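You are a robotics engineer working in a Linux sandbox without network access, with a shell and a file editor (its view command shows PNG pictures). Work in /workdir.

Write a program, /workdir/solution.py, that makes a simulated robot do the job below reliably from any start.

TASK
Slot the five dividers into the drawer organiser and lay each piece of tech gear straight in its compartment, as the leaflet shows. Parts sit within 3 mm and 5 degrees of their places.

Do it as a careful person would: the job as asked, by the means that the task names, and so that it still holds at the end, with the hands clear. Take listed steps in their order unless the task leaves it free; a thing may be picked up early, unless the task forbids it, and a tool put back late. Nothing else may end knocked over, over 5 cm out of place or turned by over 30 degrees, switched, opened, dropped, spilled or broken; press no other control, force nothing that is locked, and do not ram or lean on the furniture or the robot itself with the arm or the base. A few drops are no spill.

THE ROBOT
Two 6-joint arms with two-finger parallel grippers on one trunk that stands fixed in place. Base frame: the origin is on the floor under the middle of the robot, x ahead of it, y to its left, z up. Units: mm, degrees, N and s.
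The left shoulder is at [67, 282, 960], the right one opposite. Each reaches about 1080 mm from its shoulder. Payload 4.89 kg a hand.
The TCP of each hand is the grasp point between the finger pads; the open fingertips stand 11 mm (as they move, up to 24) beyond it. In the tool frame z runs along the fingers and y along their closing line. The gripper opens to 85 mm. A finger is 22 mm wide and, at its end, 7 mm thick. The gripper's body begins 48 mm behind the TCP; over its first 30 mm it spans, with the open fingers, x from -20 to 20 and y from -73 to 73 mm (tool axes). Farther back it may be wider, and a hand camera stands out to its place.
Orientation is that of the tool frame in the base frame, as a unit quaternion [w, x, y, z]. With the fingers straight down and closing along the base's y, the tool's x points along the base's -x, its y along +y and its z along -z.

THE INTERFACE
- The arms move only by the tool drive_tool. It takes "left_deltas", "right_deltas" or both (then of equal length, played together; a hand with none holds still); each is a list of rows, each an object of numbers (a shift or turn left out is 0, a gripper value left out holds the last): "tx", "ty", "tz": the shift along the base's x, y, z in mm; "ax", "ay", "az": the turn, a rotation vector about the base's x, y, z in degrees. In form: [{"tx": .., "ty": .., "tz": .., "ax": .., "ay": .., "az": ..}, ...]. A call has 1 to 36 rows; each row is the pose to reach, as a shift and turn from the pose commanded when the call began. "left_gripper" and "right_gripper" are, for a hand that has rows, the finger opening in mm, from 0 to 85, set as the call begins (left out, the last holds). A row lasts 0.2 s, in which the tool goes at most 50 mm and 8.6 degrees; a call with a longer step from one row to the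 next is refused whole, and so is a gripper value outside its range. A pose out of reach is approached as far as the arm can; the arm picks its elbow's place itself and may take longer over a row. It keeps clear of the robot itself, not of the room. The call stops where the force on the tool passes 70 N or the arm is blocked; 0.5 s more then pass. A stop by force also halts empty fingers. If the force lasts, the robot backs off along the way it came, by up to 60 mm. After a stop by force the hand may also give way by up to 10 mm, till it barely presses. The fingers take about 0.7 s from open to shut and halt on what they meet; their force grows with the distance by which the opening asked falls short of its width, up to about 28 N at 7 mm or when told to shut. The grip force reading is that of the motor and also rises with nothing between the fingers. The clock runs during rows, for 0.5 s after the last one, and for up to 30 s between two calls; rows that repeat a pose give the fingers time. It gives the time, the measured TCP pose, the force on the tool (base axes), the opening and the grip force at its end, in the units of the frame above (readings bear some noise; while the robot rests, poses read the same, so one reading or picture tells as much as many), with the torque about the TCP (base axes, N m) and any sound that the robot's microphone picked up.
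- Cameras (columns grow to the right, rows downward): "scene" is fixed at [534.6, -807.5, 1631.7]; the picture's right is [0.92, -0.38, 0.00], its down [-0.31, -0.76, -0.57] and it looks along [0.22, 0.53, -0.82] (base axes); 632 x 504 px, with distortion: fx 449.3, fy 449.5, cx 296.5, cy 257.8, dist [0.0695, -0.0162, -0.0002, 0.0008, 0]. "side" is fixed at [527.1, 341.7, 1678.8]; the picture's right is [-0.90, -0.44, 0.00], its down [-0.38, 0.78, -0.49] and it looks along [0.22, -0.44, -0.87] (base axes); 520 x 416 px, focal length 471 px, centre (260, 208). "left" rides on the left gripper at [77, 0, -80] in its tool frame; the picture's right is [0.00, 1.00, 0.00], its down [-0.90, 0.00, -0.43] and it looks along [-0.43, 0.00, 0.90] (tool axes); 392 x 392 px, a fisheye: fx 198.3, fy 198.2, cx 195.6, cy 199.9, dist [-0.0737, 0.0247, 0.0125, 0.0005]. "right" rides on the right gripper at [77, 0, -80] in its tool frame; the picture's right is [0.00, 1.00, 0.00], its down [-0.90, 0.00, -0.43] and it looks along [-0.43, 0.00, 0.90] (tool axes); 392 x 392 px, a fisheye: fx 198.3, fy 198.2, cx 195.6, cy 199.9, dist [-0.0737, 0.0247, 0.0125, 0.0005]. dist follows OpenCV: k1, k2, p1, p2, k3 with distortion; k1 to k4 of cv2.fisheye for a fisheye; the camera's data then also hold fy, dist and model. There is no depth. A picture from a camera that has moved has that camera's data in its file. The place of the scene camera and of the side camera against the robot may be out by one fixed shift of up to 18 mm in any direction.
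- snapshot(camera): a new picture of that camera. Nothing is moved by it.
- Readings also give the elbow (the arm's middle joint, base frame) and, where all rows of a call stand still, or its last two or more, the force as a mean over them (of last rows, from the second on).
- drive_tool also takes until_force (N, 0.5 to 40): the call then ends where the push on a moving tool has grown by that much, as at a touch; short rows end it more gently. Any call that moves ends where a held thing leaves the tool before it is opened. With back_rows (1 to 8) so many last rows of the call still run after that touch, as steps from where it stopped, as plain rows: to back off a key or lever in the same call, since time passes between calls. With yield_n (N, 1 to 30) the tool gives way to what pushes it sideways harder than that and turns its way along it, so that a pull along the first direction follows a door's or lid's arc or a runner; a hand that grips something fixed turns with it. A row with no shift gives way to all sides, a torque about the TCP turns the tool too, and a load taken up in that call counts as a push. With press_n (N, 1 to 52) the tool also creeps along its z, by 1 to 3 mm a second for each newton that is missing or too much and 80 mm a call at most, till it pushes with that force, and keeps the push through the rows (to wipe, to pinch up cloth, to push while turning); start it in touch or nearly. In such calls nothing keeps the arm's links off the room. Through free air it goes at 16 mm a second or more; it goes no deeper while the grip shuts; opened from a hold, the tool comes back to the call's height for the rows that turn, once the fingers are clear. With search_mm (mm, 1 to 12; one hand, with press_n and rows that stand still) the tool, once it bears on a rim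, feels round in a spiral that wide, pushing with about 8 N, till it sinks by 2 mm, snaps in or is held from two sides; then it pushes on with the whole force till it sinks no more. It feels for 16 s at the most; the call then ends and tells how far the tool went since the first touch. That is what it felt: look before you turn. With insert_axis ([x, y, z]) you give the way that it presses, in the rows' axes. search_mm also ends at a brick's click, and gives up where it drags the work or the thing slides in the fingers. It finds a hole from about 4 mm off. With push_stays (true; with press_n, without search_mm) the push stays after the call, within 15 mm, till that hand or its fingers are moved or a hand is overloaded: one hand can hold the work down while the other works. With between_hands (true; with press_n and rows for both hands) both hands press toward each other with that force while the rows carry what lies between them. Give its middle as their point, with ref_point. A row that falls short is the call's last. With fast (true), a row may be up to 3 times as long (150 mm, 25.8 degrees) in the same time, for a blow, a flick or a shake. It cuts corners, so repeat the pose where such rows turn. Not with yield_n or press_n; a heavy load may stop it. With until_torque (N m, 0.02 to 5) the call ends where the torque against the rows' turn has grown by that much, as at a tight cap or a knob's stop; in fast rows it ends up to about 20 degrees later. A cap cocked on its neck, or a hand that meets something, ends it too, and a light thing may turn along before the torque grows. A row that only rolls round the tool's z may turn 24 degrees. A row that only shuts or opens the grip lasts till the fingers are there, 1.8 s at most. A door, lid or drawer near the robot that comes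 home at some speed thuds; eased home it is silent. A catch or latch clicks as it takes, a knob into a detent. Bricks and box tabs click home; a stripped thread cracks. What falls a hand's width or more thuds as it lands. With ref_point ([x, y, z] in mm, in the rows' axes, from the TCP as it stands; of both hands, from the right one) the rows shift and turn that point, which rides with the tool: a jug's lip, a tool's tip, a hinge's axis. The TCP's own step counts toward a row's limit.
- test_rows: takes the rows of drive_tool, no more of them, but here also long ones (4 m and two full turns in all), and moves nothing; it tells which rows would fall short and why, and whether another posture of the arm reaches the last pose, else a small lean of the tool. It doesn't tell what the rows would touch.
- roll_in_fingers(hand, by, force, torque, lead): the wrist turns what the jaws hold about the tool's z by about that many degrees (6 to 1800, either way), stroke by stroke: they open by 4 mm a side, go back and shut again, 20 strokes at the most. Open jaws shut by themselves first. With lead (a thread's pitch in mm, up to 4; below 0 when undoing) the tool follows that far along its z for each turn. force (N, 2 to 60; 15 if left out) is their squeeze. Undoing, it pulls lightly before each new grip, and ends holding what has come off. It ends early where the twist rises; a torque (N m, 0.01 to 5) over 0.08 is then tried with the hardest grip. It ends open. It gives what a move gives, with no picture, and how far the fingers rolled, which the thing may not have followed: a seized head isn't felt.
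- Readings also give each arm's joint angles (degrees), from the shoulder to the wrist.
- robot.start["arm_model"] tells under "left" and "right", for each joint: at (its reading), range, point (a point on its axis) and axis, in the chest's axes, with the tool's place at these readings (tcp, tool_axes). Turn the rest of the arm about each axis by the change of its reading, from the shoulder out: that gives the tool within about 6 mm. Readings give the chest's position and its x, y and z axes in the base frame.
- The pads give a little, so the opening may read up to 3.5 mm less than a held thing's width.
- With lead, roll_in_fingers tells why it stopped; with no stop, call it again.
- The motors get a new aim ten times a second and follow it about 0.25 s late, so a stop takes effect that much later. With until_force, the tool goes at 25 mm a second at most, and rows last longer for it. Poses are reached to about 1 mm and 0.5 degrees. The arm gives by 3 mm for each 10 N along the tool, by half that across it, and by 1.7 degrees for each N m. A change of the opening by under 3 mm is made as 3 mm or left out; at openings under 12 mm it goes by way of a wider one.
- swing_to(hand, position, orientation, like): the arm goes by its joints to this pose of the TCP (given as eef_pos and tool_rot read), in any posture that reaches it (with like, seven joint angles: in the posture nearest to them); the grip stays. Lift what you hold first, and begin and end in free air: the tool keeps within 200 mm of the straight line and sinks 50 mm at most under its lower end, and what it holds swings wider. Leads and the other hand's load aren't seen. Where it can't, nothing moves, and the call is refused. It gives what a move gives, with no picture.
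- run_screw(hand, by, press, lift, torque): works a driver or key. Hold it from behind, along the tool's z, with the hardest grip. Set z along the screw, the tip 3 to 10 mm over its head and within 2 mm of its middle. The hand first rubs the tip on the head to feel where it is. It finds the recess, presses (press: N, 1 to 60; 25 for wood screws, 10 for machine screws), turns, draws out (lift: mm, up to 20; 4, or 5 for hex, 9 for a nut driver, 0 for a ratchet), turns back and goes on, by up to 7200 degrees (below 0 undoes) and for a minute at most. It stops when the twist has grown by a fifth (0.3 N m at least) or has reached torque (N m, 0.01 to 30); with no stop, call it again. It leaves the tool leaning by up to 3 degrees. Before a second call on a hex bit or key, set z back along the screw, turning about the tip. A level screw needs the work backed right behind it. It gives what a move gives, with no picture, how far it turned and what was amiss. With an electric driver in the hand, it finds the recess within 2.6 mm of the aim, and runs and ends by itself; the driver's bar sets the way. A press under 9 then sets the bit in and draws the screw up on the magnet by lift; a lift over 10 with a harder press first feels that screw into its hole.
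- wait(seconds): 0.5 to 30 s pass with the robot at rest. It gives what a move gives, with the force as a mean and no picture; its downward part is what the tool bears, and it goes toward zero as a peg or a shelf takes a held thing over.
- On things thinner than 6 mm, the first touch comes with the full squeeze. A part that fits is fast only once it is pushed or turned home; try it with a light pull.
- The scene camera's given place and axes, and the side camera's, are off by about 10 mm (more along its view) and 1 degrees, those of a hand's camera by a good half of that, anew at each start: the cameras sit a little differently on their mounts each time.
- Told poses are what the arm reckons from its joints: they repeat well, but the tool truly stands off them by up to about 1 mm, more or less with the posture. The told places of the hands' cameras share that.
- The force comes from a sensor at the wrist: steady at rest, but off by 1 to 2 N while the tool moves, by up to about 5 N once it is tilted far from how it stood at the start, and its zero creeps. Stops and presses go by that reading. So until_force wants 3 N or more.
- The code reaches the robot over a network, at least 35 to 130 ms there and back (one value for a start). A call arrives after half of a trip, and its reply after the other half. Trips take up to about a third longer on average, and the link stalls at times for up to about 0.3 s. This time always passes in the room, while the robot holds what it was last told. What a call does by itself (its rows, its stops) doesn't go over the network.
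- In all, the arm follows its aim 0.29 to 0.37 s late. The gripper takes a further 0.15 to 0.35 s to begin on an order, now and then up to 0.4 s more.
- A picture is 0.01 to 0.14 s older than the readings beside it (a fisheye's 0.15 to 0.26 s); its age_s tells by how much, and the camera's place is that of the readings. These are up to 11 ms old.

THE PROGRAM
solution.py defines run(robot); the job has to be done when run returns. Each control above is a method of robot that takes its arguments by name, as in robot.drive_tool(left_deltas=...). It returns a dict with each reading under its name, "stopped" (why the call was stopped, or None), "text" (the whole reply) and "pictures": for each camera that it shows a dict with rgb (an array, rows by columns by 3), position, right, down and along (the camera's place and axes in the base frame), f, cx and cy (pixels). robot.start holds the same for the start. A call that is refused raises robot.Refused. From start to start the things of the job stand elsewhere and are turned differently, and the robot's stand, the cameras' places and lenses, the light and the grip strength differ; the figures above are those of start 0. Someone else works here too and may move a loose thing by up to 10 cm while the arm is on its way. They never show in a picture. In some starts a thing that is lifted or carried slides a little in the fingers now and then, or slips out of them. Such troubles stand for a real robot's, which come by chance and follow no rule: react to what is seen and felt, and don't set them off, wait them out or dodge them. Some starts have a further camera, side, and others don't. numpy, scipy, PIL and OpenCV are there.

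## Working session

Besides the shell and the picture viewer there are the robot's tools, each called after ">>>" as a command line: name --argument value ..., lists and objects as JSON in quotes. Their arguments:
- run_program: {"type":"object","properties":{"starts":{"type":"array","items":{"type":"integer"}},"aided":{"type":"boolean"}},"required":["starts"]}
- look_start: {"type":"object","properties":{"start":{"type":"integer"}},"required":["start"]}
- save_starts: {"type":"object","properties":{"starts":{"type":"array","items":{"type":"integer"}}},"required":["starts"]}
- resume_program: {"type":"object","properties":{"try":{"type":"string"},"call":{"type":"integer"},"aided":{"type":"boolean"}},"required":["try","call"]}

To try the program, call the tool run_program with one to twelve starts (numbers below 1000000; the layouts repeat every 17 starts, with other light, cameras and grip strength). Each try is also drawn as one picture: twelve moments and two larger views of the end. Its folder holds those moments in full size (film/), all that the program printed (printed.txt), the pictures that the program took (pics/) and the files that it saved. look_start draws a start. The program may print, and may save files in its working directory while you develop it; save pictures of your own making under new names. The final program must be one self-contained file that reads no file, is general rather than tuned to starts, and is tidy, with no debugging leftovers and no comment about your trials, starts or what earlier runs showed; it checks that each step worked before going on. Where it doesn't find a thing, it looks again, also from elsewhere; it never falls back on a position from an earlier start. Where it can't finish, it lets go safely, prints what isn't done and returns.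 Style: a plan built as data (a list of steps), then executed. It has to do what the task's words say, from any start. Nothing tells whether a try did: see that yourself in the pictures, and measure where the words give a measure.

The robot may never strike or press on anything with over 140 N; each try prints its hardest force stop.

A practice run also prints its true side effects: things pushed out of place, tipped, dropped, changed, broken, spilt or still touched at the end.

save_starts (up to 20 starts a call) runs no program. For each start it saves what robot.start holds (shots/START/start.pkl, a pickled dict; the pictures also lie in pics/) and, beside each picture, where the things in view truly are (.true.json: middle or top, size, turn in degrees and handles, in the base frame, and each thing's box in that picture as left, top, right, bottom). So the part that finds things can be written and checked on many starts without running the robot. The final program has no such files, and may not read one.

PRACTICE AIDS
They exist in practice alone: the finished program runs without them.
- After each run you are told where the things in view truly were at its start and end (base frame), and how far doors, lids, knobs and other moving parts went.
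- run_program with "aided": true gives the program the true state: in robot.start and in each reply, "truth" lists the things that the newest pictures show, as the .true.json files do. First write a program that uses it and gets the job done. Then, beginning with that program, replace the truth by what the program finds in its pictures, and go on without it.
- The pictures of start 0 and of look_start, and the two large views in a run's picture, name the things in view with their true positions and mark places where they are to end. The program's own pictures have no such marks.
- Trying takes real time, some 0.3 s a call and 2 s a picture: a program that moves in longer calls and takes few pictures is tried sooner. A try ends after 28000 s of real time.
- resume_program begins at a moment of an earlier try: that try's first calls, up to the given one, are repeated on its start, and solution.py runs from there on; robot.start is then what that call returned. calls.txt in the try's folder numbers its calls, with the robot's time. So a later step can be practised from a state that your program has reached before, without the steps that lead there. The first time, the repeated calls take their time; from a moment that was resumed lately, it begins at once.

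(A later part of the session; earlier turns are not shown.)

```bash
cd /workdir && cat parts/c_things.py parts/d_arm.py parts/e_finding.py
```

```text
# ---------------------------------------------------------------- the things of the job
# The organiser's frame lies under its middle, with x away from the robot and y to the left.
# Every loose thing's frame lies under its middle too, with x along its length.

FLOOR, RIM = 4.0, 34.0
NOTCHES = (-64.4, 0, 64.4)
WHITE, WOOD = (0.9, 0.55, 0.25), (1.0, 0.3, -0.55)
TRAY = Shape([block(240, 364, RIM, 5)], WHITE)
TRAY_WALLS = [box(xs, ys, (0, RIM)) for side in (-1, 1)
              for xs, ys in (((116 * side, 120 * side), (-182, 182)), ((-120, 120), (178 * side, 182 * side)))]
GROUNDS = [box((-900, 900), (-900, 900), (-99, 0), 999), block(240, 364, FLOOR, 999)]


@dataclass(eq=False)
class Thing:
    """A part to be moved. place is where it belongs in the organiser, pose where it was last seen."""
    name: str
    size: tuple
    shape: Shape
    place: Frame
    tint: tuple             # its colour against the table's, see View.tints
    mark: tuple = None      # a line that tells its ends apart: middle, half its run, step aside, colour weights
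    period: int = 180       # the turn after which it lies as the leaflet shows again
    grip: tuple = None      # where the fingers take it: x, y, width there, height of the fingertips
    play: float = 12        # how far along it the fingers may be from there
    soft: bool = False
    crest: Shape = None     # a divider's top face
    slot: Frame = None      # where a divider stands in the rack, till it is touched
    pose: Frame = None
    last: np.ndarray = None  # where to look first for it while its pose isn't known
    face: np.ndarray = None  # the pattern on its top, as first seen
    tried: tuple = ()       # the tool's poses at which it was raked or couldn't be taken

    def __post_init__(self):
        self.grip = self.grip or (0, 0, self.size[1], 5)
        self.middle = self.size[2] / 2 * UP
        self.bulk = block(*self.size, spacing=5)
        self.body = [self.bulk] if self.crest else self.shape.solids
        self.skin = np.vstack([np.r_[solid.points, solid.corners] for solid in self.body])

    def lying(self, pose):
        """Its frame and size as if the face that the pose has lowest were its bottom."""
        axes = max(CUBE_TURNS, key=lambda axes: 1e6 * (pose.R @ axes)[2, 2] + self.size @ np.abs(axes[:, 0]) + np.trace(axes) / 9)
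        size = self.size @ np.abs(axes)
        return Frame(self.middle - axes[:, 2] * size[2] / 2, axes), size

    def shrunk(self, depth):
        """Points that lie about this deep under its skin."""
        return self.middle + (self.skin - self.middle) * np.maximum(1 - 2 * depth / np.array(self.size), 0)

    def tries(self, tool):
        return sum(np.linalg.norm(tool.p - other.p) < 6 and abs(tool.R[:, 1] @ other.R[:, 1]) > 0.99 for other in self.tried)

    @property
    def upright(self):
        return self.pose.R[2, 2] > 0.99999


def top_strips(length, notches):
    """A divider's top face, between its notches."""
    ends = [-length / 2, *(x + side for x in notches for side in (-4.3, 4.3)), length / 2]
    return [box(xs, (-2, 2), (27.95, 28), 2.5) for xs in zip(ends[::2], ends[1::2])]


def board(length, notches, heights):
    """A divider's halves; the heights are of its plain edge, its notches' root, their throat and their mouth."""
    ends = [(-length / 2, 0), *((x, side) for x in notches for side in (-1, 1)), (length / 2, 0)]
    teeth = [[(x + side * gap, z) for x, side in pair for gap, z in zip((2.3, 2.3, 4.3), heights[1:])]
             for pair in zip(ends[::2], ends[1::2])]
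    back = itertools.product((-length / 2, length / 2), heights[:2])
    return Shape([Solid([(x, y, z) for x, z in outline for y in (-2, 2)], 4) for outline in (back, *teeth)])


def dividers():
    """The five dividers, in the order of the leaflet and of the rack."""
    long = board(354, NOTCHES, (0, 14, 24, 28)), Shape(top_strips(354, NOTCHES), WOOD)
    short = board(230, (-32, 32), (28, 14, 4, 0)), Shape(top_strips(230, ()), WOOD)
    slots = (flat(0, 24 * k) for k in range(5))
    return [Thing(f"{kind} divider {number}", (length, 4, 28), shape, place, (0.24, -0.33, 0.04),
                  grip=(0, 0, 4, 8), play=72, crest=crest, slot=next(slots))
            for kind, length, (shape, crest), places in (
                ("long", 354, long, [flat(x, 0, -90, FLOOR) for x in (-32, 32)]),
                ("short", 230, short, [flat(0, y, 0, FLOOR) for y in NOTCHES[::-1]]))
            for number, place in enumerate(places, 1)]


def rack_shape(racked):
    """The tops of the rack's teeth and of the dividers in it, whose sides serve only to hide things."""
    ends = [-8, *(24 * k + side for k in range(5) for side in (-2.3, 2.3)), 106]
    teeth = [box(xs, ys, (6.45, 6.5), 2.5) for xs in ((-105, -85), (85, 105)) for ys in zip(ends[::2], ends[1::2])]
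    tops = [Solid(divider.slot(strip.corners), 2.5) for divider in racked for strip in divider.crest.solids]
    sides = [Solid(divider.slot(block(divider.size[0], 3, 27).corners)) for divider in racked]
    for side in sides:
        side.keep(slice(0))
    return Shape(teeth + tops + sides, WOOD, inner_edges=True)


RACK_PARTS = [box(xs, (-12, 110), (-4, top)) for xs, top in (((-105, -85), 8), ((-105, 105), 0), ((85, 105), 8))]
LEAFLET = Shape([Solid([(x + t, y, z) for x, z in ((0, 0), (148, 257)) for t in (0, 1) for y in (-210, 210)], 6)], WHITE)
LEAFLET_STAND = Solid([(x, y, z) for x, z in ((0, 0), (148, 257), (180, 0)) for y in (-210, 210)], 50)


def cell(row, column, yaw):
    """A compartment's middle; rows count from the far one, columns from the left."""
    return flat((75, 0, -75)[row], (122, 32, -32, -122)[column], yaw, FLOOR)


def pebble(length, width, height, radius):
    return rounded((-length / 2, length / 2), (-width / 2, width / 2), (0, height), radius)


def loft(stations):
    """A domed body along x; the stations list (x, half width, height)."""
    section = ((0.98, 0), (1, 0.27), (0.88, 0.6), (0.71, 0.85), (0.29, 1))
    return Solid([(x, side * half * y, height * z) for x, half, height in stations
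                  for side in (-1, 1) for y, z in section])


def gear():
    """The twelve pieces, in the order of the leaflet's steps 4 and 5."""
    stations = [(-47.5, 2.5, 9.7), (-45, 10.2, 14.3), (-39, 18.3, 21.2), (-30, 24.4, 26), (-18, 28, 30.7), (-3, 25.5, 31.4),
                (14, 24.5, 25), (32, 24.8, 21.4), (43, 21.4, 16.7), (47.5, 12.7, 10.6)]
    mouse = [loft(stations[:6]), loft(stations[5:]),
             Solid([(x, side * y, z) for x, y in ((-33, 22.2), (-19, 28.2), (7, 25)) for side in (-1, 1) for z in (12, 15.5)])]
    clamp = [block(59, 29.6, 14.4), box((-29.5, -21), (-14.8, 14.8), (14.4, 32.3)),
             box((21, 29.5), (-14.8, 14.8), (14.4, 32.3)), box((-19.5, 19.5), (-11.4, 11.4), (14.4, 14.9))]
    tripod = [rounded((-48.8, 16), (-12.5, 12.5), (0, 12.6), 3), rounded((-48.8, 16), (-5.9, 5.9), (9.6, 25.7), 3),
              rounded((13.8, 32.5), (-12.6, 12.6), (0, 26), 3.5), lathe([(32.5, 10.6), (40.7, 10.6)], 0, 13)]
    camera = [rounded((-30, 30), (-10.2, 15.5), (0, 42.5), 5.3), rounded((3, 26.2), (-15.4, -7), (15.2, 37.5), 2)]
    microphone = [lathe([(-46.6, 10.3), (-15.4, 10.3)], 0, 17.5), box((-40.5, -21.2), (-9.2, 9.2), (0, 2)),
                  lathe([(-16.4, 15.5), (-14.4, 17.5), (39.2, 17.5), (44.6, 15), (47.1, 9.4)], 0, 17.5)]
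    charger = [pebble(30, 30, 35.5, 3.5), box((-6, 6), (-2.3, 2.3), (35.5, 35.6))]
    return [
        Thing("green carton", (88, 50, 34), Shape([block(88, 50, 34)]), cell(0, 0, -90), (-0.09, -0.18, 0.07),
              grip=(0, 0, 50, 10), soft=True),
        Thing("white carton", (96, 30, 24), Shape([block(96, 30, 24)]), cell(1, 0, -90), (0.14, -0.13, 0.1),
              soft=True),
        Thing("mouse", (95, 56, 31), Shape(mouse), cell(2, 0, -90), (0.58, 0.06, 0.1),
              ((18, 0, 25), (14, 0, -3), (0, 11, -1), (-1, 0, 0)), 360, (15, 0, 52, 3), play=4),
        Thing("battery case", (58, 33, 20), Shape([pebble(58, 33, 20.3, 3)]), cell(0, 1, 0), (0.77, -0.4, 0),
              grip=(0, 0, 33, 4), play=8),
        Thing("charger", (30, 30, 36), Shape(charger, inner_edges=True), cell(1, 1, -90), (0.14, -0.12, 0.1),
              ((0, 0, 35.5), (6, 0, 0), (0, 5, 0), (-1, 0, 0)), grip=(0, 0, 30, 12), play=0),
        Thing("phone clamp", (60, 32, 33), Shape(clamp, inner_edges=True), cell(2, 1, 0), (-0.15, 0.3, -0.14),
              grip=(0, 0, 32, 3), play=8),
        Thing("card safe", (62, 32, 21), Shape([pebble(62, 32, 21, 6)]), cell(0, 2, 0), (0.28, -0.46, 0.03),
              grip=(0, 0, 32, 4), play=8),
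        Thing("earbud case", (44, 32, 26), Shape([pebble(44, 32, 25.5, 8.5)]), cell(1, 2, -90), (-0.8, -0.16, -0.05),
              ((9, 0, 25.5), (0, 8, 0), (2.5, 0, 0), (0, -1, 0)), 360, play=3),
        Thing("action camera", (60, 32, 42), Shape(camera), cell(2, 2, 0), (0.12, -0.1, 0.05),
              ((-15, 3, 42), (0, 3, 0), (9, 0, 0), (1, -1, 0)), 360, (-11, 3, 26, 18), play=1),
        Thing("power bank", (92, 50, 24), Shape([pebble(91, 50, 23.5, 5.5)]), cell(0, 3, -90), (0.46, 0.52, -0.09),
              ((30.5, 0, 24), (0, 10, 0), (5, 0, 0), (0, 1, 0)), 360, play=6),
        Thing("tripod", (98, 26, 26), Shape(tripod), cell(1, 3, -90), (1.2, -0.11, -0.1),
              ((22, 0, 25), (0, 4, 0), (14, 0, 0), (-1, 0, 0)), 360, (6, 0, 26, 2.5), play=6),
        Thing("microphone", (94, 35, 35), Shape(microphone), cell(2, 3, -90), (0.15, -0.07, -0.47),
              ((-36, 0, 27), (0, 5, 0), (7, 0, 0), (1, -1, 0)), 360, (4, 0, 35, 7), play=8),
    ]

# ---------------------------------------------------------------- moving an arm

def split(axes):
    """The yaw and the lean (a level rotation vector) of the tool's axes."""
    across = np.cross(-UP, axes[:, 2])
    lean = unit(across) * np.degrees(np.arctan2(np.linalg.norm(across), -axes[2, 2]))
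    return Frame(R=turn(*-lean) @ axes @ DOWN).yaw, lean


class Arm:
    """One arm with its gripper and camera."""

    def __init__(self, robot, name):
        self.robot, self.name = robot, name
        self.side = 1 if name == "left" else -1
        self.mount, self.bias, self.load = Frame(), Frame(), None
        self.read(robot.start)
        self.aim, self.asked = self.pose, self.opening
        model = robot.start["arm_model"][name]
        base, shoulder, _, elbow, wrist, bend, flange = np.array(model["point"])
        normal, hand = unit(np.array(model["axis"][1])), np.array(model["tool_axes"][2])
        links = np.diff([shoulder, elbow, wrist], axis=0)
        self.base = base + robot.start["chest position"]
        self.stretch = np.linalg.norm(np.cross(links, normal), axis=1).sum()
        self.sidestep = (bend - base) @ normal
        self.wrist_link = np.linalg.norm(np.cross(flange - bend, hand))
        self.hand_length = (model["tcp"] - bend) @ hand

    def read(self, reply):
        w, *xyz = reply[self.name + "_tool_rot"]
        self.pose = self.bias @ Frame(reply[self.name + "_eef_pos"], Rotation.from_quat([*xyz, w]).as_matrix())
        self.opening, self.squeeze = reply[self.name + "_gripper_width"], reply[self.name + "_finger_force"]

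    def correct(self, bias):
        """From now on, takes every pose that the arm tells as moved by the bias."""
        self.bias, self.pose, self.aim, self.base = bias, bias @ self.pose, bias @ self.aim, bias(self.base)

    def outline(self):
        """Points all over the hand and what it holds, in the tool's axes."""
        hand = gripper_points(round(self.opening))
        return np.r_[hand, self.load] if self.load is not None else hand

    def posture(self, pose):
        """The heading of the arm, the length it has to spare, and the wrist's roll for a pose."""
        wrist = pose.p - self.hand_length * pose.R[:, 2] - self.base
        heading = np.arctan2(wrist[1], wrist[0]) - np.arcsin(self.sidestep / np.hypot(*wrist[:2]))
        normal = np.array([-np.sin(heading), np.cos(heading), 0])
        link = unit(np.cross(pose.R[:, 2], normal))
        spare = self.stretch - np.linalg.norm(wrist - self.wrist_link * link - self.sidestep * normal)
        return np.degrees(heading), spare, np.degrees(np.arccos(np.clip(-link @ pose.R[:, 0], -1, 1)))

    def reaches(self, *poses):
        return all(spare > 5 and roll < 166 for _, spare, roll in map(self.posture, poses))

    def within(self, pose):
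        """The pose, drawn towards the arm's base as far as its reach demands."""
        back = unit((self.base - pose.p) * [1, 1, 0])
        while self.posture(pose)[1] < 8:
            pose = pose.shifted(4 * back)
        return pose

    def viewpoint(self, spot, height, yaw):
        """The upright pose that has the camera at this height over the spot."""
        return self.within(Frame(spot + height * UP, tool_axes(yaw)) @ Frame(-CAMERA_IN_TOOL.p))

    def line(self, start, goal, speed=1.0):
        """The poses of the rows from start to goal; the wrist rolls the way that its range allows."""
        (yaw0, lean0), (yaw1, lean1) = split(start.R), split(goal.R)
        heading0, heading1 = self.posture(start)[0], self.posture(goal)[0]
        yaw0, yaw1 = heading0 + wrap(yaw0 - heading0), heading1 + wrap(yaw1 - heading1)
        swing = np.hypot(yaw1 - yaw0, np.linalg.norm(lean1 - lean0))
        count = int(np.ceil(max(np.linalg.norm(goal.p - start.p) / 40, swing / 6.5, 1e-3) / speed))
        return [Frame(start.p + f * (goal.p - start.p),
                      turn(*lean0 + f * (lean1 - lean0)) @ turn(z=yaw0 + f * (yaw1 - yaw0)) @ DOWN)
                for f in np.arange(1, count + 1) / count]

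    def drive(self, poses, opening=None, **options):
        """Runs one call through the poses. Gives the reason if it stopped early."""
        steps = [np.array([pose.p - self.aim.p, rotvec(pose.R @ self.aim.R.T)]) @ self.bias.R for pose in poses]
        rows = [dict(zip(("tx", "ty", "tz", "ax", "ay", "az"), step.ravel().tolist())) for step in steps]
        if opening is not None:
            options[self.name + "_gripper"] = self.asked = float(np.clip(opening, 0, 85))
        reply = self.robot.drive_tool(**{self.name + "_deltas": rows}, **options)
        self.read(reply)
        start, goal, stopped = self.aim, poses[-1], reply["stopped"]
        lost = self.load is not None and (self.opening < self.asked + 1.5 or "left the tool" in (stopped or ""))
        if stopped and "row's line" in stopped:
            way = unit(goal.p - start.p)
            self.aim = start.shifted(way * ((self.pose.p - start.p) @ way))
        elif stopped or not self.reaches(goal) and np.linalg.norm(self.pose.p - goal.p) > 3:
            self.aim = self.pose
        else:
            self.aim = goal
        if lost:
            self.load = None
            raise Setback("it slipped out of the fingers")
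        return stopped

    def move(self, *goals, speed=1.0, opening=None, rest=2):
        """Goes through the goals in straight lines and comes to rest. Gives the reason of a stop."""
        poses = []
        for goal in goals:
            poses += self.line(poses[-1] if poses else self.aim, goal, speed)
        for first in range(0, len(poses), 22):
            last = first + 22 >= len(poses)
            stopped = self.drive(poses[first:first + 22] + poses[-1:] * (rest * last), opening)
            opening = None
            if stopped:
                return stopped
        if rest:
            # Stops leave the commanded pose a little unsure; at rest, the measured one tells it best.
            self.aim = Frame(0.6 * self.aim.p + 0.4 * self.pose.p, turn(*0.4 * rotvec(self.pose.R @ self.aim.R.T)) @ self.aim.R)
        return None

    def go(self, *goals, **options):
        """A move through free air."""
        stopped = self.move(*goals, **options)
        if stopped:
            raise Setback(f"the {self.name} arm was stopped: {stopped}")

    def feel(self, goal, force):
        """Goes slowly towards the goal till the push has grown by force. Tells whether it stopped."""
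        return bool(self.drive(self.line(self.aim, goal, 0.07)[:36], until_force=force))

    def set_fingers(self, opening):
        self.drive([self.aim] * 6, opening)

    def back_off(self, distance=50):
        self.move(self.within(self.aim @ Frame([0, 0, -distance])), speed=0.3)

    def withdraw(self, opening, distance=50):
        """Lets go and backs off along the fingers."""
        self.load = None
        self.set_fingers(opening)
        self.back_off(distance)

    def look(self, tray):
        return View(self.robot.snapshot(camera=self.name)["pictures"][self.name], self, tray)

# ---------------------------------------------------------------- finding the gear

def likeness(tints, tint, shade=0.0):
    """How like one tint the tints are, from 0 to 1; their lightness may differ from it by shade."""
    tints = tints - np.clip(tints - tint, -shade, shade) * UP
    along = tints @ unit(np.array(tint))
    aside = np.linalg.norm(tints, axis=-1) ** 2 - along ** 2
    strength = np.tanh(1.3 * np.maximum(along, 0) / np.linalg.norm(tint))
    return strength * np.exp(-aside / (0.06 + 0.4 * np.abs(along)) ** 2)


class Map:
    """What the views show, from above, of a level rectangle round a centre."""
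    STEP, YAWS = 3.0, range(0, 180, 10)

    def __init__(self, views, centre, reach, height):
        xs, ys = (np.arange(-r, r, self.STEP) for r in reach)
        self.grid = centre + np.stack(np.meshgrid(xs, ys, [0], indexing="ij"), -1)[:, :, 0]
        points = self.grid + height * UP
        shown = np.array([view.shows(points) for view in views], np.float32)
        self.weights = shown / np.maximum(shown.sum(0), 1)
        self.tints = np.array([view.tints(view.pixels(points)) for view in views])
        colours = np.array([lookup(cv2.GaussianBlur(view.rgb, (0, 0), 0.8), view.pixels(points)) for view in views])
        dx, dy = np.gradient(colours, axis=(1, 2))
        slopes = [np.linalg.norm(dx * np.cos(a) + dy * np.sin(a), axis=-1) for a in np.radians(self.YAWS)]
        clear = np.tanh(np.maximum(slopes - np.roll(slopes, 9, 0), 0) / 10)
        self.edges = [cv2.dilate((way * self.weights).sum(0), np.ones((2, 2))) for way in clear]

    def blobs(self, thing):
        """The likeliest poses of the thing, by the colour and the four edges of its top."""
        def mean(layer, area):
            return cv2.filter2D(layer, -1, area / area.sum())

        offsets = np.moveaxis(np.mgrid[-22:23, -22:23], 0, -1) * self.STEP
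        match, merits = (likeness(self.tints, thing.tint) * self.weights).sum(0), []
        for k, yaw in enumerate(self.YAWS):
            local = offsets @ turn(z=yaw)[:2, :2]
            beyond = np.concatenate([local, -local], -1) - np.tile(thing.size[:2], 2) / 2
            gap, side = beyond.max(-1), beyond.argmax(-1)
            edges = [mean(self.edges[(k + 9 * n) % 18], (np.abs(gap + 0.5) < 1.8) & (side == n)) for n in range(4)]
            colour = mean(match, gap < -3) - mean(match, (gap > 8) & (gap < 17))
            merits.append((colour + np.min(edges, 0) + np.mean(edges, 0)) / 3)
        best, which = np.max(merits, 0), np.argmax(merits, 0)
        peaks = np.argwhere((best == cv2.dilate(best, np.ones((17, 17)))) & (best > max(0.25, 0.6 * best.max())))
        peaks = sorted(map(tuple, peaks), key=lambda peak: -best[peak])[:4]
        return [Frame(self.grid[peak], turn(z=self.YAWS[which[peak]])) for peak in peaks]


def mark_strength(thing, views, pose):
    """How clearly the thing's mark shows where this pose would have it, from -1 to 1."""
    middle, run, aside, weights = map(np.array, thing.mark)
    lines = middle + np.linspace(-1, 1, 9)[:, None] * run + np.array([0, -1, 1])[:, None, None] * aside
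    levels = [lookup(view.rgb, view.pixels(pose(lines))).mean(1) @ weights
              for view in views if view.shows(pose(lines[0])).all()]
    return np.tanh(np.sum(np.reshape(levels, (-1, 3)) @ [1, -0.5, -0.5]) / max(len(levels), 1) / 25)


def colour_fill(thing, views, pose, shade=0.0):
    """How far the thing's colour fills its outline, from 0 to 1."""
    points = pose(thing.middle + (thing.bulk.points[::3] - thing.middle) * np.array([0.3, 0.55, 0.8])[:, None, None])
    return np.mean([likeness(view.tints(view.pixels(points)), thing.tint, shade).mean() for view in views
                    if view.shows(points[0]).mean() > 0.5] or 0)


def clutter(thing, views, pose):
    """How far other colours than the table's lie round the thing's outline, from 0 to 1."""
    shares = []
    for view in views:
        _, pixels, normals, _ = view.edges(thing.shape, view.camera.inverse() @ pose)
        if len(pixels) > 30:
            middle = view.pixels(pose(thing.middle))
            outer = view.tints(middle + (pixels - middle) * 1.15 + 4 * normals)
            shares.append(np.tanh((outer[:, :2] ** 2).sum(1) / 0.05).mean())
    return np.mean(shares or 1)


def pinpoint(thing, views, guess, reach, yaws, screens=()):
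    """The thing's pose near a guess, the right way round, and how well the views bear it out (0 to 1)."""
    def fit(start, near):
        start = search(thing.shape, views, start, near, 1.5, range(-4, 5, 2), screens=screens)
        return settle(thing.shape, views, start, screens=screens)

    pose, share = fit(search(thing.shape, views, guess, reach, 3, yaws, screens=screens), 3)
    if not thing.mark:
        return pose, share
    fits = [(pose, share), fit(pose @ flat(0, 0, thing.period / 2), 7.5)]
    fits = [(pose, share * (0.6 + 0.4 * mark_strength(thing, views, pose))) for pose, share in fits]
    return max(fits, key=lambda fit: fit[1])


def candidates(things, views, centre, reach):
    """(merit, thing, pose) for whatever looks like one of the things within reach (x, y) of the centre."""
    low, high = (Map(views, centre, reach, height) for height in (19, 35))
    found = []
    for thing in things:
        outline = thing.shape.edges(300 * UP)[0]
        sway = 18 if thing.size[0] > 80 else 90
        yaws = [yaw + flip for yaw in range(-sway, sway + 1, 6) for flip in range(0, thing.period, 180)]
        for guess in (high if outline[:, 2].mean() > 27 else low).blobs(thing):
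            pose, belief = pinpoint(thing, views, guess, 12, yaws)
            found.append((belief + 0.6 * (colour_fill(thing, views, pose) - clutter(thing, views, pose)), thing, pose))
    return [candidate for candidate in found if candidate[0] > 0.55]


def assign(found):
    """Gives each thing its best candidate that no other thing has a better claim to."""
    poses = {}
    for _, thing, pose in sorted(found, key=lambda candidate: -candidate[0]):
        taken = any(other.bulk.depth(there.inverse()(pose.p + 10 * UP)) < 8 for other, there in poses.items())
        if thing not in poses and not taken:
            poses[thing] = pose
    return poses
```

```bash
cd /workdir && cat parts/e_hunting.py parts/f_grasps.py
```

```text
# ---------------------------------------------------------------- finding a thing in any attitude

SHADE = 0.15


def top_pattern(thing, view, pose):
    """The fine detail on the thing's top, and which parts of it the view shows."""
    xs, ys = (np.arange(8 - size / 2, size / 2 - 7.5) for size in thing.size[:2])
    points = pose(np.stack(np.meshgrid(xs, ys, thing.size[2]), -1)[:, :, 0])
    colours = lookup(view.rgb, view.pixels(points))
    facing = unit(view.camera.p - points) @ pose.R[:, 2]
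    detail = cv2.GaussianBlur(colours, (0, 0), 1) - cv2.GaussianBlur(colours, (0, 0), 3.5)
    return detail, (view.shows(points) & (facing > 0.3))[:, :, None]


def face_strength(thing, views, pose):
    """From -1 to 1, how clearly the pattern remembered from the thing's top shows; 0 if that side is hidden."""
    if thing.face is None:
        return 0
    strengths = []
    for detail, shown in (top_pattern(thing, view, pose) for view in views):
        if shown.mean() > 0.6:
            powers = [np.mean(shown * a * b) for a, b in ((detail, thing.face), (detail,) * 2, (thing.face,) * 2)]
            strengths.append(powers[0] / np.sqrt(powers[1] * powers[2] + 0.01))
    return np.tanh(4 * (max(strengths) - 0.33)) if strengths else 0


def attitudes():
    """Rotations in steps of some 15 degrees, but for those that a half turn of a box would repeat."""
    ups = [up for up in itertools.product(range(-3, 4), range(4), range(4)) if 3 in np.abs(up)]
    return [turn(z=yaw) @ Rotation.align_vectors([UP], [up])[0].as_matrix() for up in ups for yaw in range(0, 360, 15)]


def rummage(shape, size, tint, views, centre, scene, reach=108):
    """The likeliest poses, in any attitude, of a shape of this size and tint in the free room round the centre."""
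    def index(points):
        return (points / 3).round().astype(np.int32) @ [len(xs) * len(zs), len(zs), 1]

    half = np.linalg.norm(size) / 2 + 6
    xs, zs = np.arange(-reach - half, reach + half, 3), np.arange(-6, 2 * half + 50, 3)
    grid = centre + np.stack(np.meshgrid(xs, xs, zs, indexing="ij"), -1).reshape(-1, 3)
    volumes, colour, seen = [], 0, 1e-6
    for view in views:
        pixels = view.pixels(grid)
        inside = view.inside(pixels)
        maps = view.edge_maps(shape, 3.5 * view.focal[0] / np.linalg.norm(view.camera.p - centre))
        volumes.append(np.uint8([np.where(inside, 255 * lookup(layer, pixels), 60) for layer in maps[:8]]))
        colour, seen = colour + likeness(view.tints(pixels), tint, SHADE) * inside, seen + inside
    colour = np.float32(colour / seen)
    for solid, frame in scene.obstacles:
        if clearance(grid[::97], [(solid, frame)]) < 15:
            colour[solid.depth(frame.inverse()(grid)) < -3] = -0.5
    steps = range(-reach, reach + 1, 6)
    places = centre + np.array(list(itertools.product(steps, steps, range(0, 49, 6))))
    starts, middle, found = index(places - grid[0]), size[2] / 2 * UP, []
    core = middle + np.array(list(itertools.product((-0.4, -0.2, 0, 0.2, 0.4), (-0.3, 0.3), (-0.25, 0.25)))) * size
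    corners = block(*size).corners
    for axes in attitudes():
        pose = Frame(-axes @ middle + np.abs(axes[2]) @ size / 2 * UP, axes)
        fill = colour[index(pose(core))[:, None] + starts].mean(0)
        likely, marks = np.flatnonzero(fill >= 0.6 * fill.max()), []
        for view, volume in zip(views, volumes):
            points, _, normals, lengths = view.edges(shape, view.camera.inverse() @ pose.shifted(centre))
            if len(points):
                some = np.searchsorted(lengths.cumsum(), np.linspace(0, 0.999, 24) * lengths.sum())
                offsets = ways(normals[some]) % 8 * len(grid) + index(pose(points[some]))
                marks.append(volume.ravel()[offsets[:, None] + starts[likely]])
        if marks:
            merits = np.vstack(marks).mean(0) / 255 + 0.5 * fill[likely] + 0.03 * (np.abs(axes[2]).max() > 0.999)
            found.append((merits.max(), pose.shifted(places[likely[merits.argmax()]])))
    poses = []
    for _, pose in sorted(found, key=lambda candidate: -candidate[0]):
        apart = [np.linalg.norm(pose(corners)[:, None] - other(corners), axis=-1).min(1).mean() for other in poses]
        rivals = sum(np.linalg.norm(pose(middle) - other(middle)) < 25 for other in poses)
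        if len(poses) < 20 and rivals < 8 and min(apart, default=99) > 8:
            poses.append(pose)
    return poses


def refit(shape, views, guess, middle, screens, spreads=(6, 6, 6, 10, 10, 10), reaches=(5, 4, 3, 2, 1.5, 1.5)):
    """The pose in any attitude near the guess that fits the views best, and the share of edges that it explains."""
    cameras, pivot = [view.camera.inverse() for view in views], guess(middle)
    x, share, length = align(shape, views, lambda x: [camera @ about(pivot, nudge(x)) @ guess for camera in cameras],
                             spreads, reaches, screens)
    return about(pivot, nudge(x)) @ guess, share * (length > 40)


def divider_guesses(divider, views, centre, scene):
    """Finds pieces of a divider and tries all of it at every shift along each."""
    piece, half = Solid(block(72, 4, 28).corners), divider.size[0] / 2
    piece.keep(np.abs(piece.tangents[:, 0]) > 0.5)
    shifts, guesses = np.arange(30 - half, half - 30, 3)[:, None] * [1, 0, 0], []
    for guess in rummage(Shape([piece]), (72, 4, 28), divider.tint, views, centre, scene):
        pose = refit(Shape([piece]), views, guess, divider.middle, (), (0.1 + 6 * (1 - np.abs(guess.R[:, 0]))).tolist() + [8] * 3)[0]
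        merits = 0
        for view in views:
            points, _, normals, _ = view.edges(Shape([divider.bulk]), view.camera.inverse() @ pose)
            column, row = np.clip(view.pixels(pose(points + shifts[:, None])).round().astype(int), 0, len(view.rgb) - 1).T
            merits = merits + view.edge_maps(divider.shape, 2)[ways(normals)[:, None], row, column].sum(0)
        guesses.append(pose @ Frame(shifts[np.argmax(merits)]))
    return guesses


def best_pose(thing, views, guesses, scene):
    """Of the poses near the guesses, turned over in every way, the one that the views bear out best, and how well."""
    def judge(guess, *limits):
        screens = [(solid, frame) for solid, frame in scene.obstacles if clearance(guess(thing.skin[::9]), [(solid, frame)]) < 15]
        pose, share = refit(thing.shape, views, guess, thing.middle, screens, *limits)
        gaps = [clearance(pose(thing.shrunk(depth)), screens + scene.grounds) for depth in (0, 2, 4, 6, 8)]
        unreal = 0.04 * np.clip(gaps[0] - 2, 0, 8) + 0.08 * sum(gap < 0 for gap in gaps[1:])
        signs = [face_strength(thing, views, pose @ flat(0, 0, yaw)) for yaw in (0, 180)]
        marks = 0.15 * max(signs) + (0.15 * mark_strength(thing, views, pose) if thing.mark else 0)
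        merit = share + 0.4 * colour_fill(thing, views, pose, SHADE) + marks - unreal
        LOG("      ", f"{merit:.2f} share {share:.2f} fill {colour_fill(thing, views, pose, SHADE):.2f} marks {marks:.2f} unreal {unreal:.2f}", pose(thing.middle).round(), pose.R[2].round(2), round(pose.yaw), bool(limits), level=2)
        return merit + 0.02 * pose.R[2, 2] + 0.06 * bool(limits), pose

    def best(fits, count):
        return sorted(fits, key=lambda fit: -fit[0])[:count]

    flips = [about(thing.middle, Frame(R=axes)) for axes in CUBE_TURNS if np.abs(thing.size @ np.abs(axes) - thing.size).max() < 8]
    fits = best([judge(pose @ flip) for _, pose in best(map(judge, guesses), 3) for flip in flips], 3)
    resting = [laid_flat(thing, pose, scene) for pose in [fits[0][1] @ flip for flip in flips] + [pose for _, pose in fits[1:]]]
    fits += [judge(pose, (6, 6, 1e-4, 1e-4, 1e-4, 10), (2, 1.5, 1.5)) for pose in resting if pose]
    merit, pose = best(fits, 1)[0]
    return pose, merit


def laid_flat(thing, pose, scene):
    """The nearest pose that rests squarely and freely on the table or the organiser's floor, or None if that is far."""
    lying = thing.lying(pose)[0]
    rest = pose @ lying
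    ground = max(frame.p[2] + solid.corners[:, 2].max() for solid, frame in scene.grounds
                 if solid.depth(frame.inverse()(rest.p) * [1, 1, 0]) < 1)
    shifts = sorted(itertools.product(range(-6, 7, 2), repeat=2), key=np.linalg.norm) if abs(rest.p[2] - ground) < 9 else []
    poses = (flat(*pose(thing.middle)[:2], rest.yaw, ground) @ flat(*shift) @ lying.inverse() for shift in shifts)
    return next((pose for pose in poses if all(clearance(pose(thing.shrunk(depth)), scene.obstacles) > 0 for depth in (1, 4))), None)


# ---------------------------------------------------------------- choosing how to move a thing

@dataclass
class Scene:
    """Lists of (solid, frame): the hand must keep off the obstacles and grounds, and should off the fences."""
    obstacles: list
    grounds: list
    fences: list


@dataclass
class Grasp:
    """take and hold are the tool's pose in the thing's frame: as the fingers close, and once it is lifted."""
    cost: float
    take: Frame
    hold: Frame
    width: float
    arm: Arm = None
    opening: float = None


@dataclass
class Move:
    """A thing is taken by the first grasp and set down at the goal by the last; two hands pass it at the meeting."""
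    cost: float
    grasps: list
    goal: Frame
    meeting: Frame = None


def tool_on(grip, yaw, pitch, roll):
    """The tool's pose in a thing's frame with the pads on the grip and no fingertip below its height."""
    x, y, width, height = grip
    tip = tip_length(width)
    pads = Frame([x, y, 0], tool_axes(yaw, pitch, roll)) @ Frame([0, 0, 11 - tip])
    corners = pads([(a, b * (width / 2 + 5), tip) for a in (-11, 11) for b in (-1, 1)])
    return pads.shifted((height - corners[:, 2].min()) * UP)


def leaning(grips, pitches, rolls, frame=Frame()):
    """The grasps, plainest first, at a list of (cost, grip, yaw) with the tool leaning in every way."""
    return sorted((Grasp(cost + (pitch / 22) ** 2 + abs(pitch) / 40 + abs(roll) / 2.5,
                         frame @ tool_on(grip, yaw + flip, pitch, roll), frame @ tool_on(grip, yaw + flip, pitch, 0), grip[2])
                   for cost, grip, yaw in grips for flip in (0, 180) for pitch in pitches for roll in rolls),
                  key=lambda grasp: grasp.cost)


@lru_cache(maxsize=None)
def upright_grasps(thing):
    """The grasps with which the thing can be set down the right way up."""
    x, y, width, height = thing.grip
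    length, _, top = thing.size
    shifts = np.linspace(-1, 1, 9 if thing.crest else 3) if thing.play else [0]
    grips = [(abs(shift) * 1.5, (x + shift * thing.play, y, width, height), 0) for shift in shifts]
    if not thing.crest:
        grips.append((2.5, (x, y, width, (height + top - 9) / 2), 0))
    if length < 70:
        grips += [(4 * (length > width) + abs(shift) / 4, (0, y + shift, length, height), 90) for shift in (0, -4, 4)]
    return leaning(grips, (-45, -30, -20, -10, 0, 10, 20, 30, 45), (-16, -12, -8, -4, 0, 4, 8, 12, 16))


def lying_grasps(thing):
    """Grasps from above on the thing as it lies now."""
    def grip_at(axes, along, height):
        frame = lying @ Frame(R=axes)
        pad = [(along + x, 0, height + z) for x in (-9, 0, 9) for z in (1, 2, 8, 15)]
        spans = np.hstack([solid.span(frame([along, -1e4, height]), frame(pad)) for solid in thing.body])
        ys = (spans[:, spans[0] < spans[1]] - 1) * 1e4
        return (*axes[:2] @ [along, (ys.max() + ys.min()) / 2, 0], np.ptp(ys), height) if ys.size else None

    lying, size = thing.lying(thing.pose)
    heights = (-5, 0.8) if size[2] < 10 else (max(4, size[2] - 45), max(size[2] - 26, size[2] / 2 - 2), size[2] - 5.5)
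    grips = [(abs(shift) + rank ** 3, grip_at(turn(z=yaw), shift * min(span / 3, 72), height), yaw)
             for yaw, span in ((0, size[0]), (90, size[1])) for shift in (-1, -0.5, 0, 0.5, 1)
             for rank, height in enumerate(heights)]
    return leaning([way for way in grips if way[1] and way[1][2] < 70], range(-45, 46, 15), (-12, 0, 12), lying)


def crowding(gap):
    """The cost of a narrow gap; the fingers' taper finds its way past a slight overlap."""
    return max(0, 5 - gap) ** 2 / 6 + 20 * max(0, 0.2 - gap) if gap > -1 else np.inf


def taking(grasp, arm, thing, scene):
    """The grasp as this arm would make it on the thing where it lies, or None."""
    tool = thing.pose @ grasp.take
    if tool.R[2, 2] > -0.55 or not arm.reaches(tool, tool.shifted(35 * UP)) \
            or hand_clearance(tool, grasp.width, scene.grounds) < 0.2 or hand_clearance(tool, grasp.width, scene.obstacles) < -0.5:
        return None
    obstacles = scene.obstacles + [(solid, thing.pose) for solid in thing.body]
    slant = 14 * abs(grasp.take.R[:, 1] @ grasp.hold.R[:, 2])
    cost, _, opening = min((crowding(hand_clearance(tool, opening, obstacles)), -opening, opening)
                           for opening in np.minimum(grasp.width + slant + np.array([2, 3, 5, 7, 10, 14]), 85))
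    cost += 2 * (opening < grasp.width + 2.5) + max(0, -hand_clearance(tool, opening, scene.fences)) / 15 + arm.posture(tool)[2] / 600
    cost += 8 * max(0, tool.R[2, 2] - grasp.take.R[2, 2])
    cost += 3 * thing.tries(tool)
    return replace(grasp, cost=grasp.cost + cost, arm=arm, opening=opening) if cost < np.inf else None


def leaving(grasp, arm, goal, scene):
    """The cost of setting a thing down at the goal with this grasp."""
    tool = goal @ grasp.hold
    if tool.R[2, 2] > -0.55 or not arm.reaches(tool, tool.shifted(45 * UP)) \
            or hand_clearance(tool, grasp.width, scene.grounds) < 0.2:
        return np.inf
    gap = hand_clearance(tool, grasp.width, scene.obstacles)
    return arm.posture(tool)[2] / 600 + crowding(gap + 0.6) / 3 if gap > -0.4 else np.inf


def best_carry(arm, thing, grasps, goals, scene, limit=np.inf):
    """The cheapest move of one arm to one of a list of (cost, goal), or None if none costs less than the limit."""
    best = None
    for grasp in grasps if goals else ():
        if grasp.cost + goals[0][0] >= limit:
            break
        grasp = taking(grasp, arm, thing, scene)
        for extra, goal in goals if grasp else ():
            cost = grasp.cost + extra
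            if cost < limit and (cost := cost + leaving(grasp, arm, goal, scene)) < limit:
                best, limit = Move(cost, [grasp], goal), cost
    return best


def meeting_place(thing, first, second, spot):
    """A pose over the spot in which two hands can hold the thing at once by these grasps, or None."""
    ahead, across = first.hold.R[:, 2] + second.hold.R[:, 2], (second.hold.R[:, 2] - first.hold.R[:, 2]) * first.arm.side
    if not -0.7 < first.hold.R[:, 2] @ second.hold.R[:, 2] < 0.3:
        return None
    for (still, opening), (moving, room) in itertools.permutations(((first.hold, first.width), (second.hold, second.width))):
        obstacles = [(solid, still) for solid in gripper_solids(round(opening))]
        if any(hand_clearance(moving @ Frame([0, 0, -back]), min(room + wider, 85), obstacles) < 5
               for back, wider in ((0, 0), (0, 20), (30, 20))):
            return None
    for lean in (0, 20, 40, -15):
        axes = turn(y=-lean) @ np.array([np.cross(unit(ahead), unit(across)), unit(across), -unit(ahead)])
        meeting = Frame(spot - axes @ (first.hold.p + second.hold.p) / 2, axes)
        meeting = meeting.shifted((spot[2] + 120 - meeting(thing.skin)[:, 2].min()) * UP)
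        if all(grasp.arm.reaches(meeting @ grasp.hold) for grasp in (first, second)):
            return meeting
    return None


def best_exchange(giver, taker, thing, grasps, goals, scene, spot, limit=np.inf):
    """The cheapest move in which one hand passes the thing to the other, or None if none costs less than the limit."""
    firsts = list(itertools.islice(filter(None, (taking(grasp, giver, thing, scene) for grasp in grasps)), 200))
    seconds = [(grasp.cost + extra + leaving(grasp, taker, goal, scene), replace(grasp, arm=taker, opening=min(grasp.width + 20, 85)), goal)
               for grasp in (upright_grasps(thing) if firsts else ()) if np.allclose(grasp.take.R, grasp.hold.R)
               for extra, goal in goals]
    seconds = {id(grasp.hold): (cost, grasp, goal) for cost, grasp, goal in sorted(seconds, key=lambda way: -way[0])}
    moves = [Move(first.cost + cost, [first, second], goal) for first in firsts for cost, second, goal in seconds.values()]
    for move in sorted(moves, key=lambda move: move.cost):
        if move.cost >= limit:
            break
        move.meeting = meeting_place(thing, *move.grasps, spot)
        if move.meeting:
            return move
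    return None


def rake_pose(arm, thing, way, scene):
    """Where shut, leaning fingers hook over the thing's far top edge so as to draw it along a level way, or None."""
    frame = flat(*thing.pose(thing.middle)[:2], np.degrees(np.arctan2(way[1], way[0])))
    skin = frame.inverse()(thing.pose(thing.skin))
    skin = skin[np.abs(skin[:, 1]) < 12]
    far = skin[:, 0].min()
    top = skin[skin[:, 0] < far + 12, 2].max()
    for (overhang, lean), flip in itertools.product(((5, 26), (3, 26), (3, 18), (1.5, 26), (1.5, 14)), (1, -1)):
        edge = [far - overhang, 0, top - overhang * np.tan(np.radians(lean)) - 1]
        tool = frame @ Frame(edge, turn(y=-lean) @ tool_axes(90 - 90 * flip)) @ Frame([-11 * flip, 0, -tip_length(0)])
        if arm.reaches(tool, tool.shifted(30 * UP)) and hand_clearance(tool, 0, scene.obstacles) > 0.3:
            return tool
    return None
```

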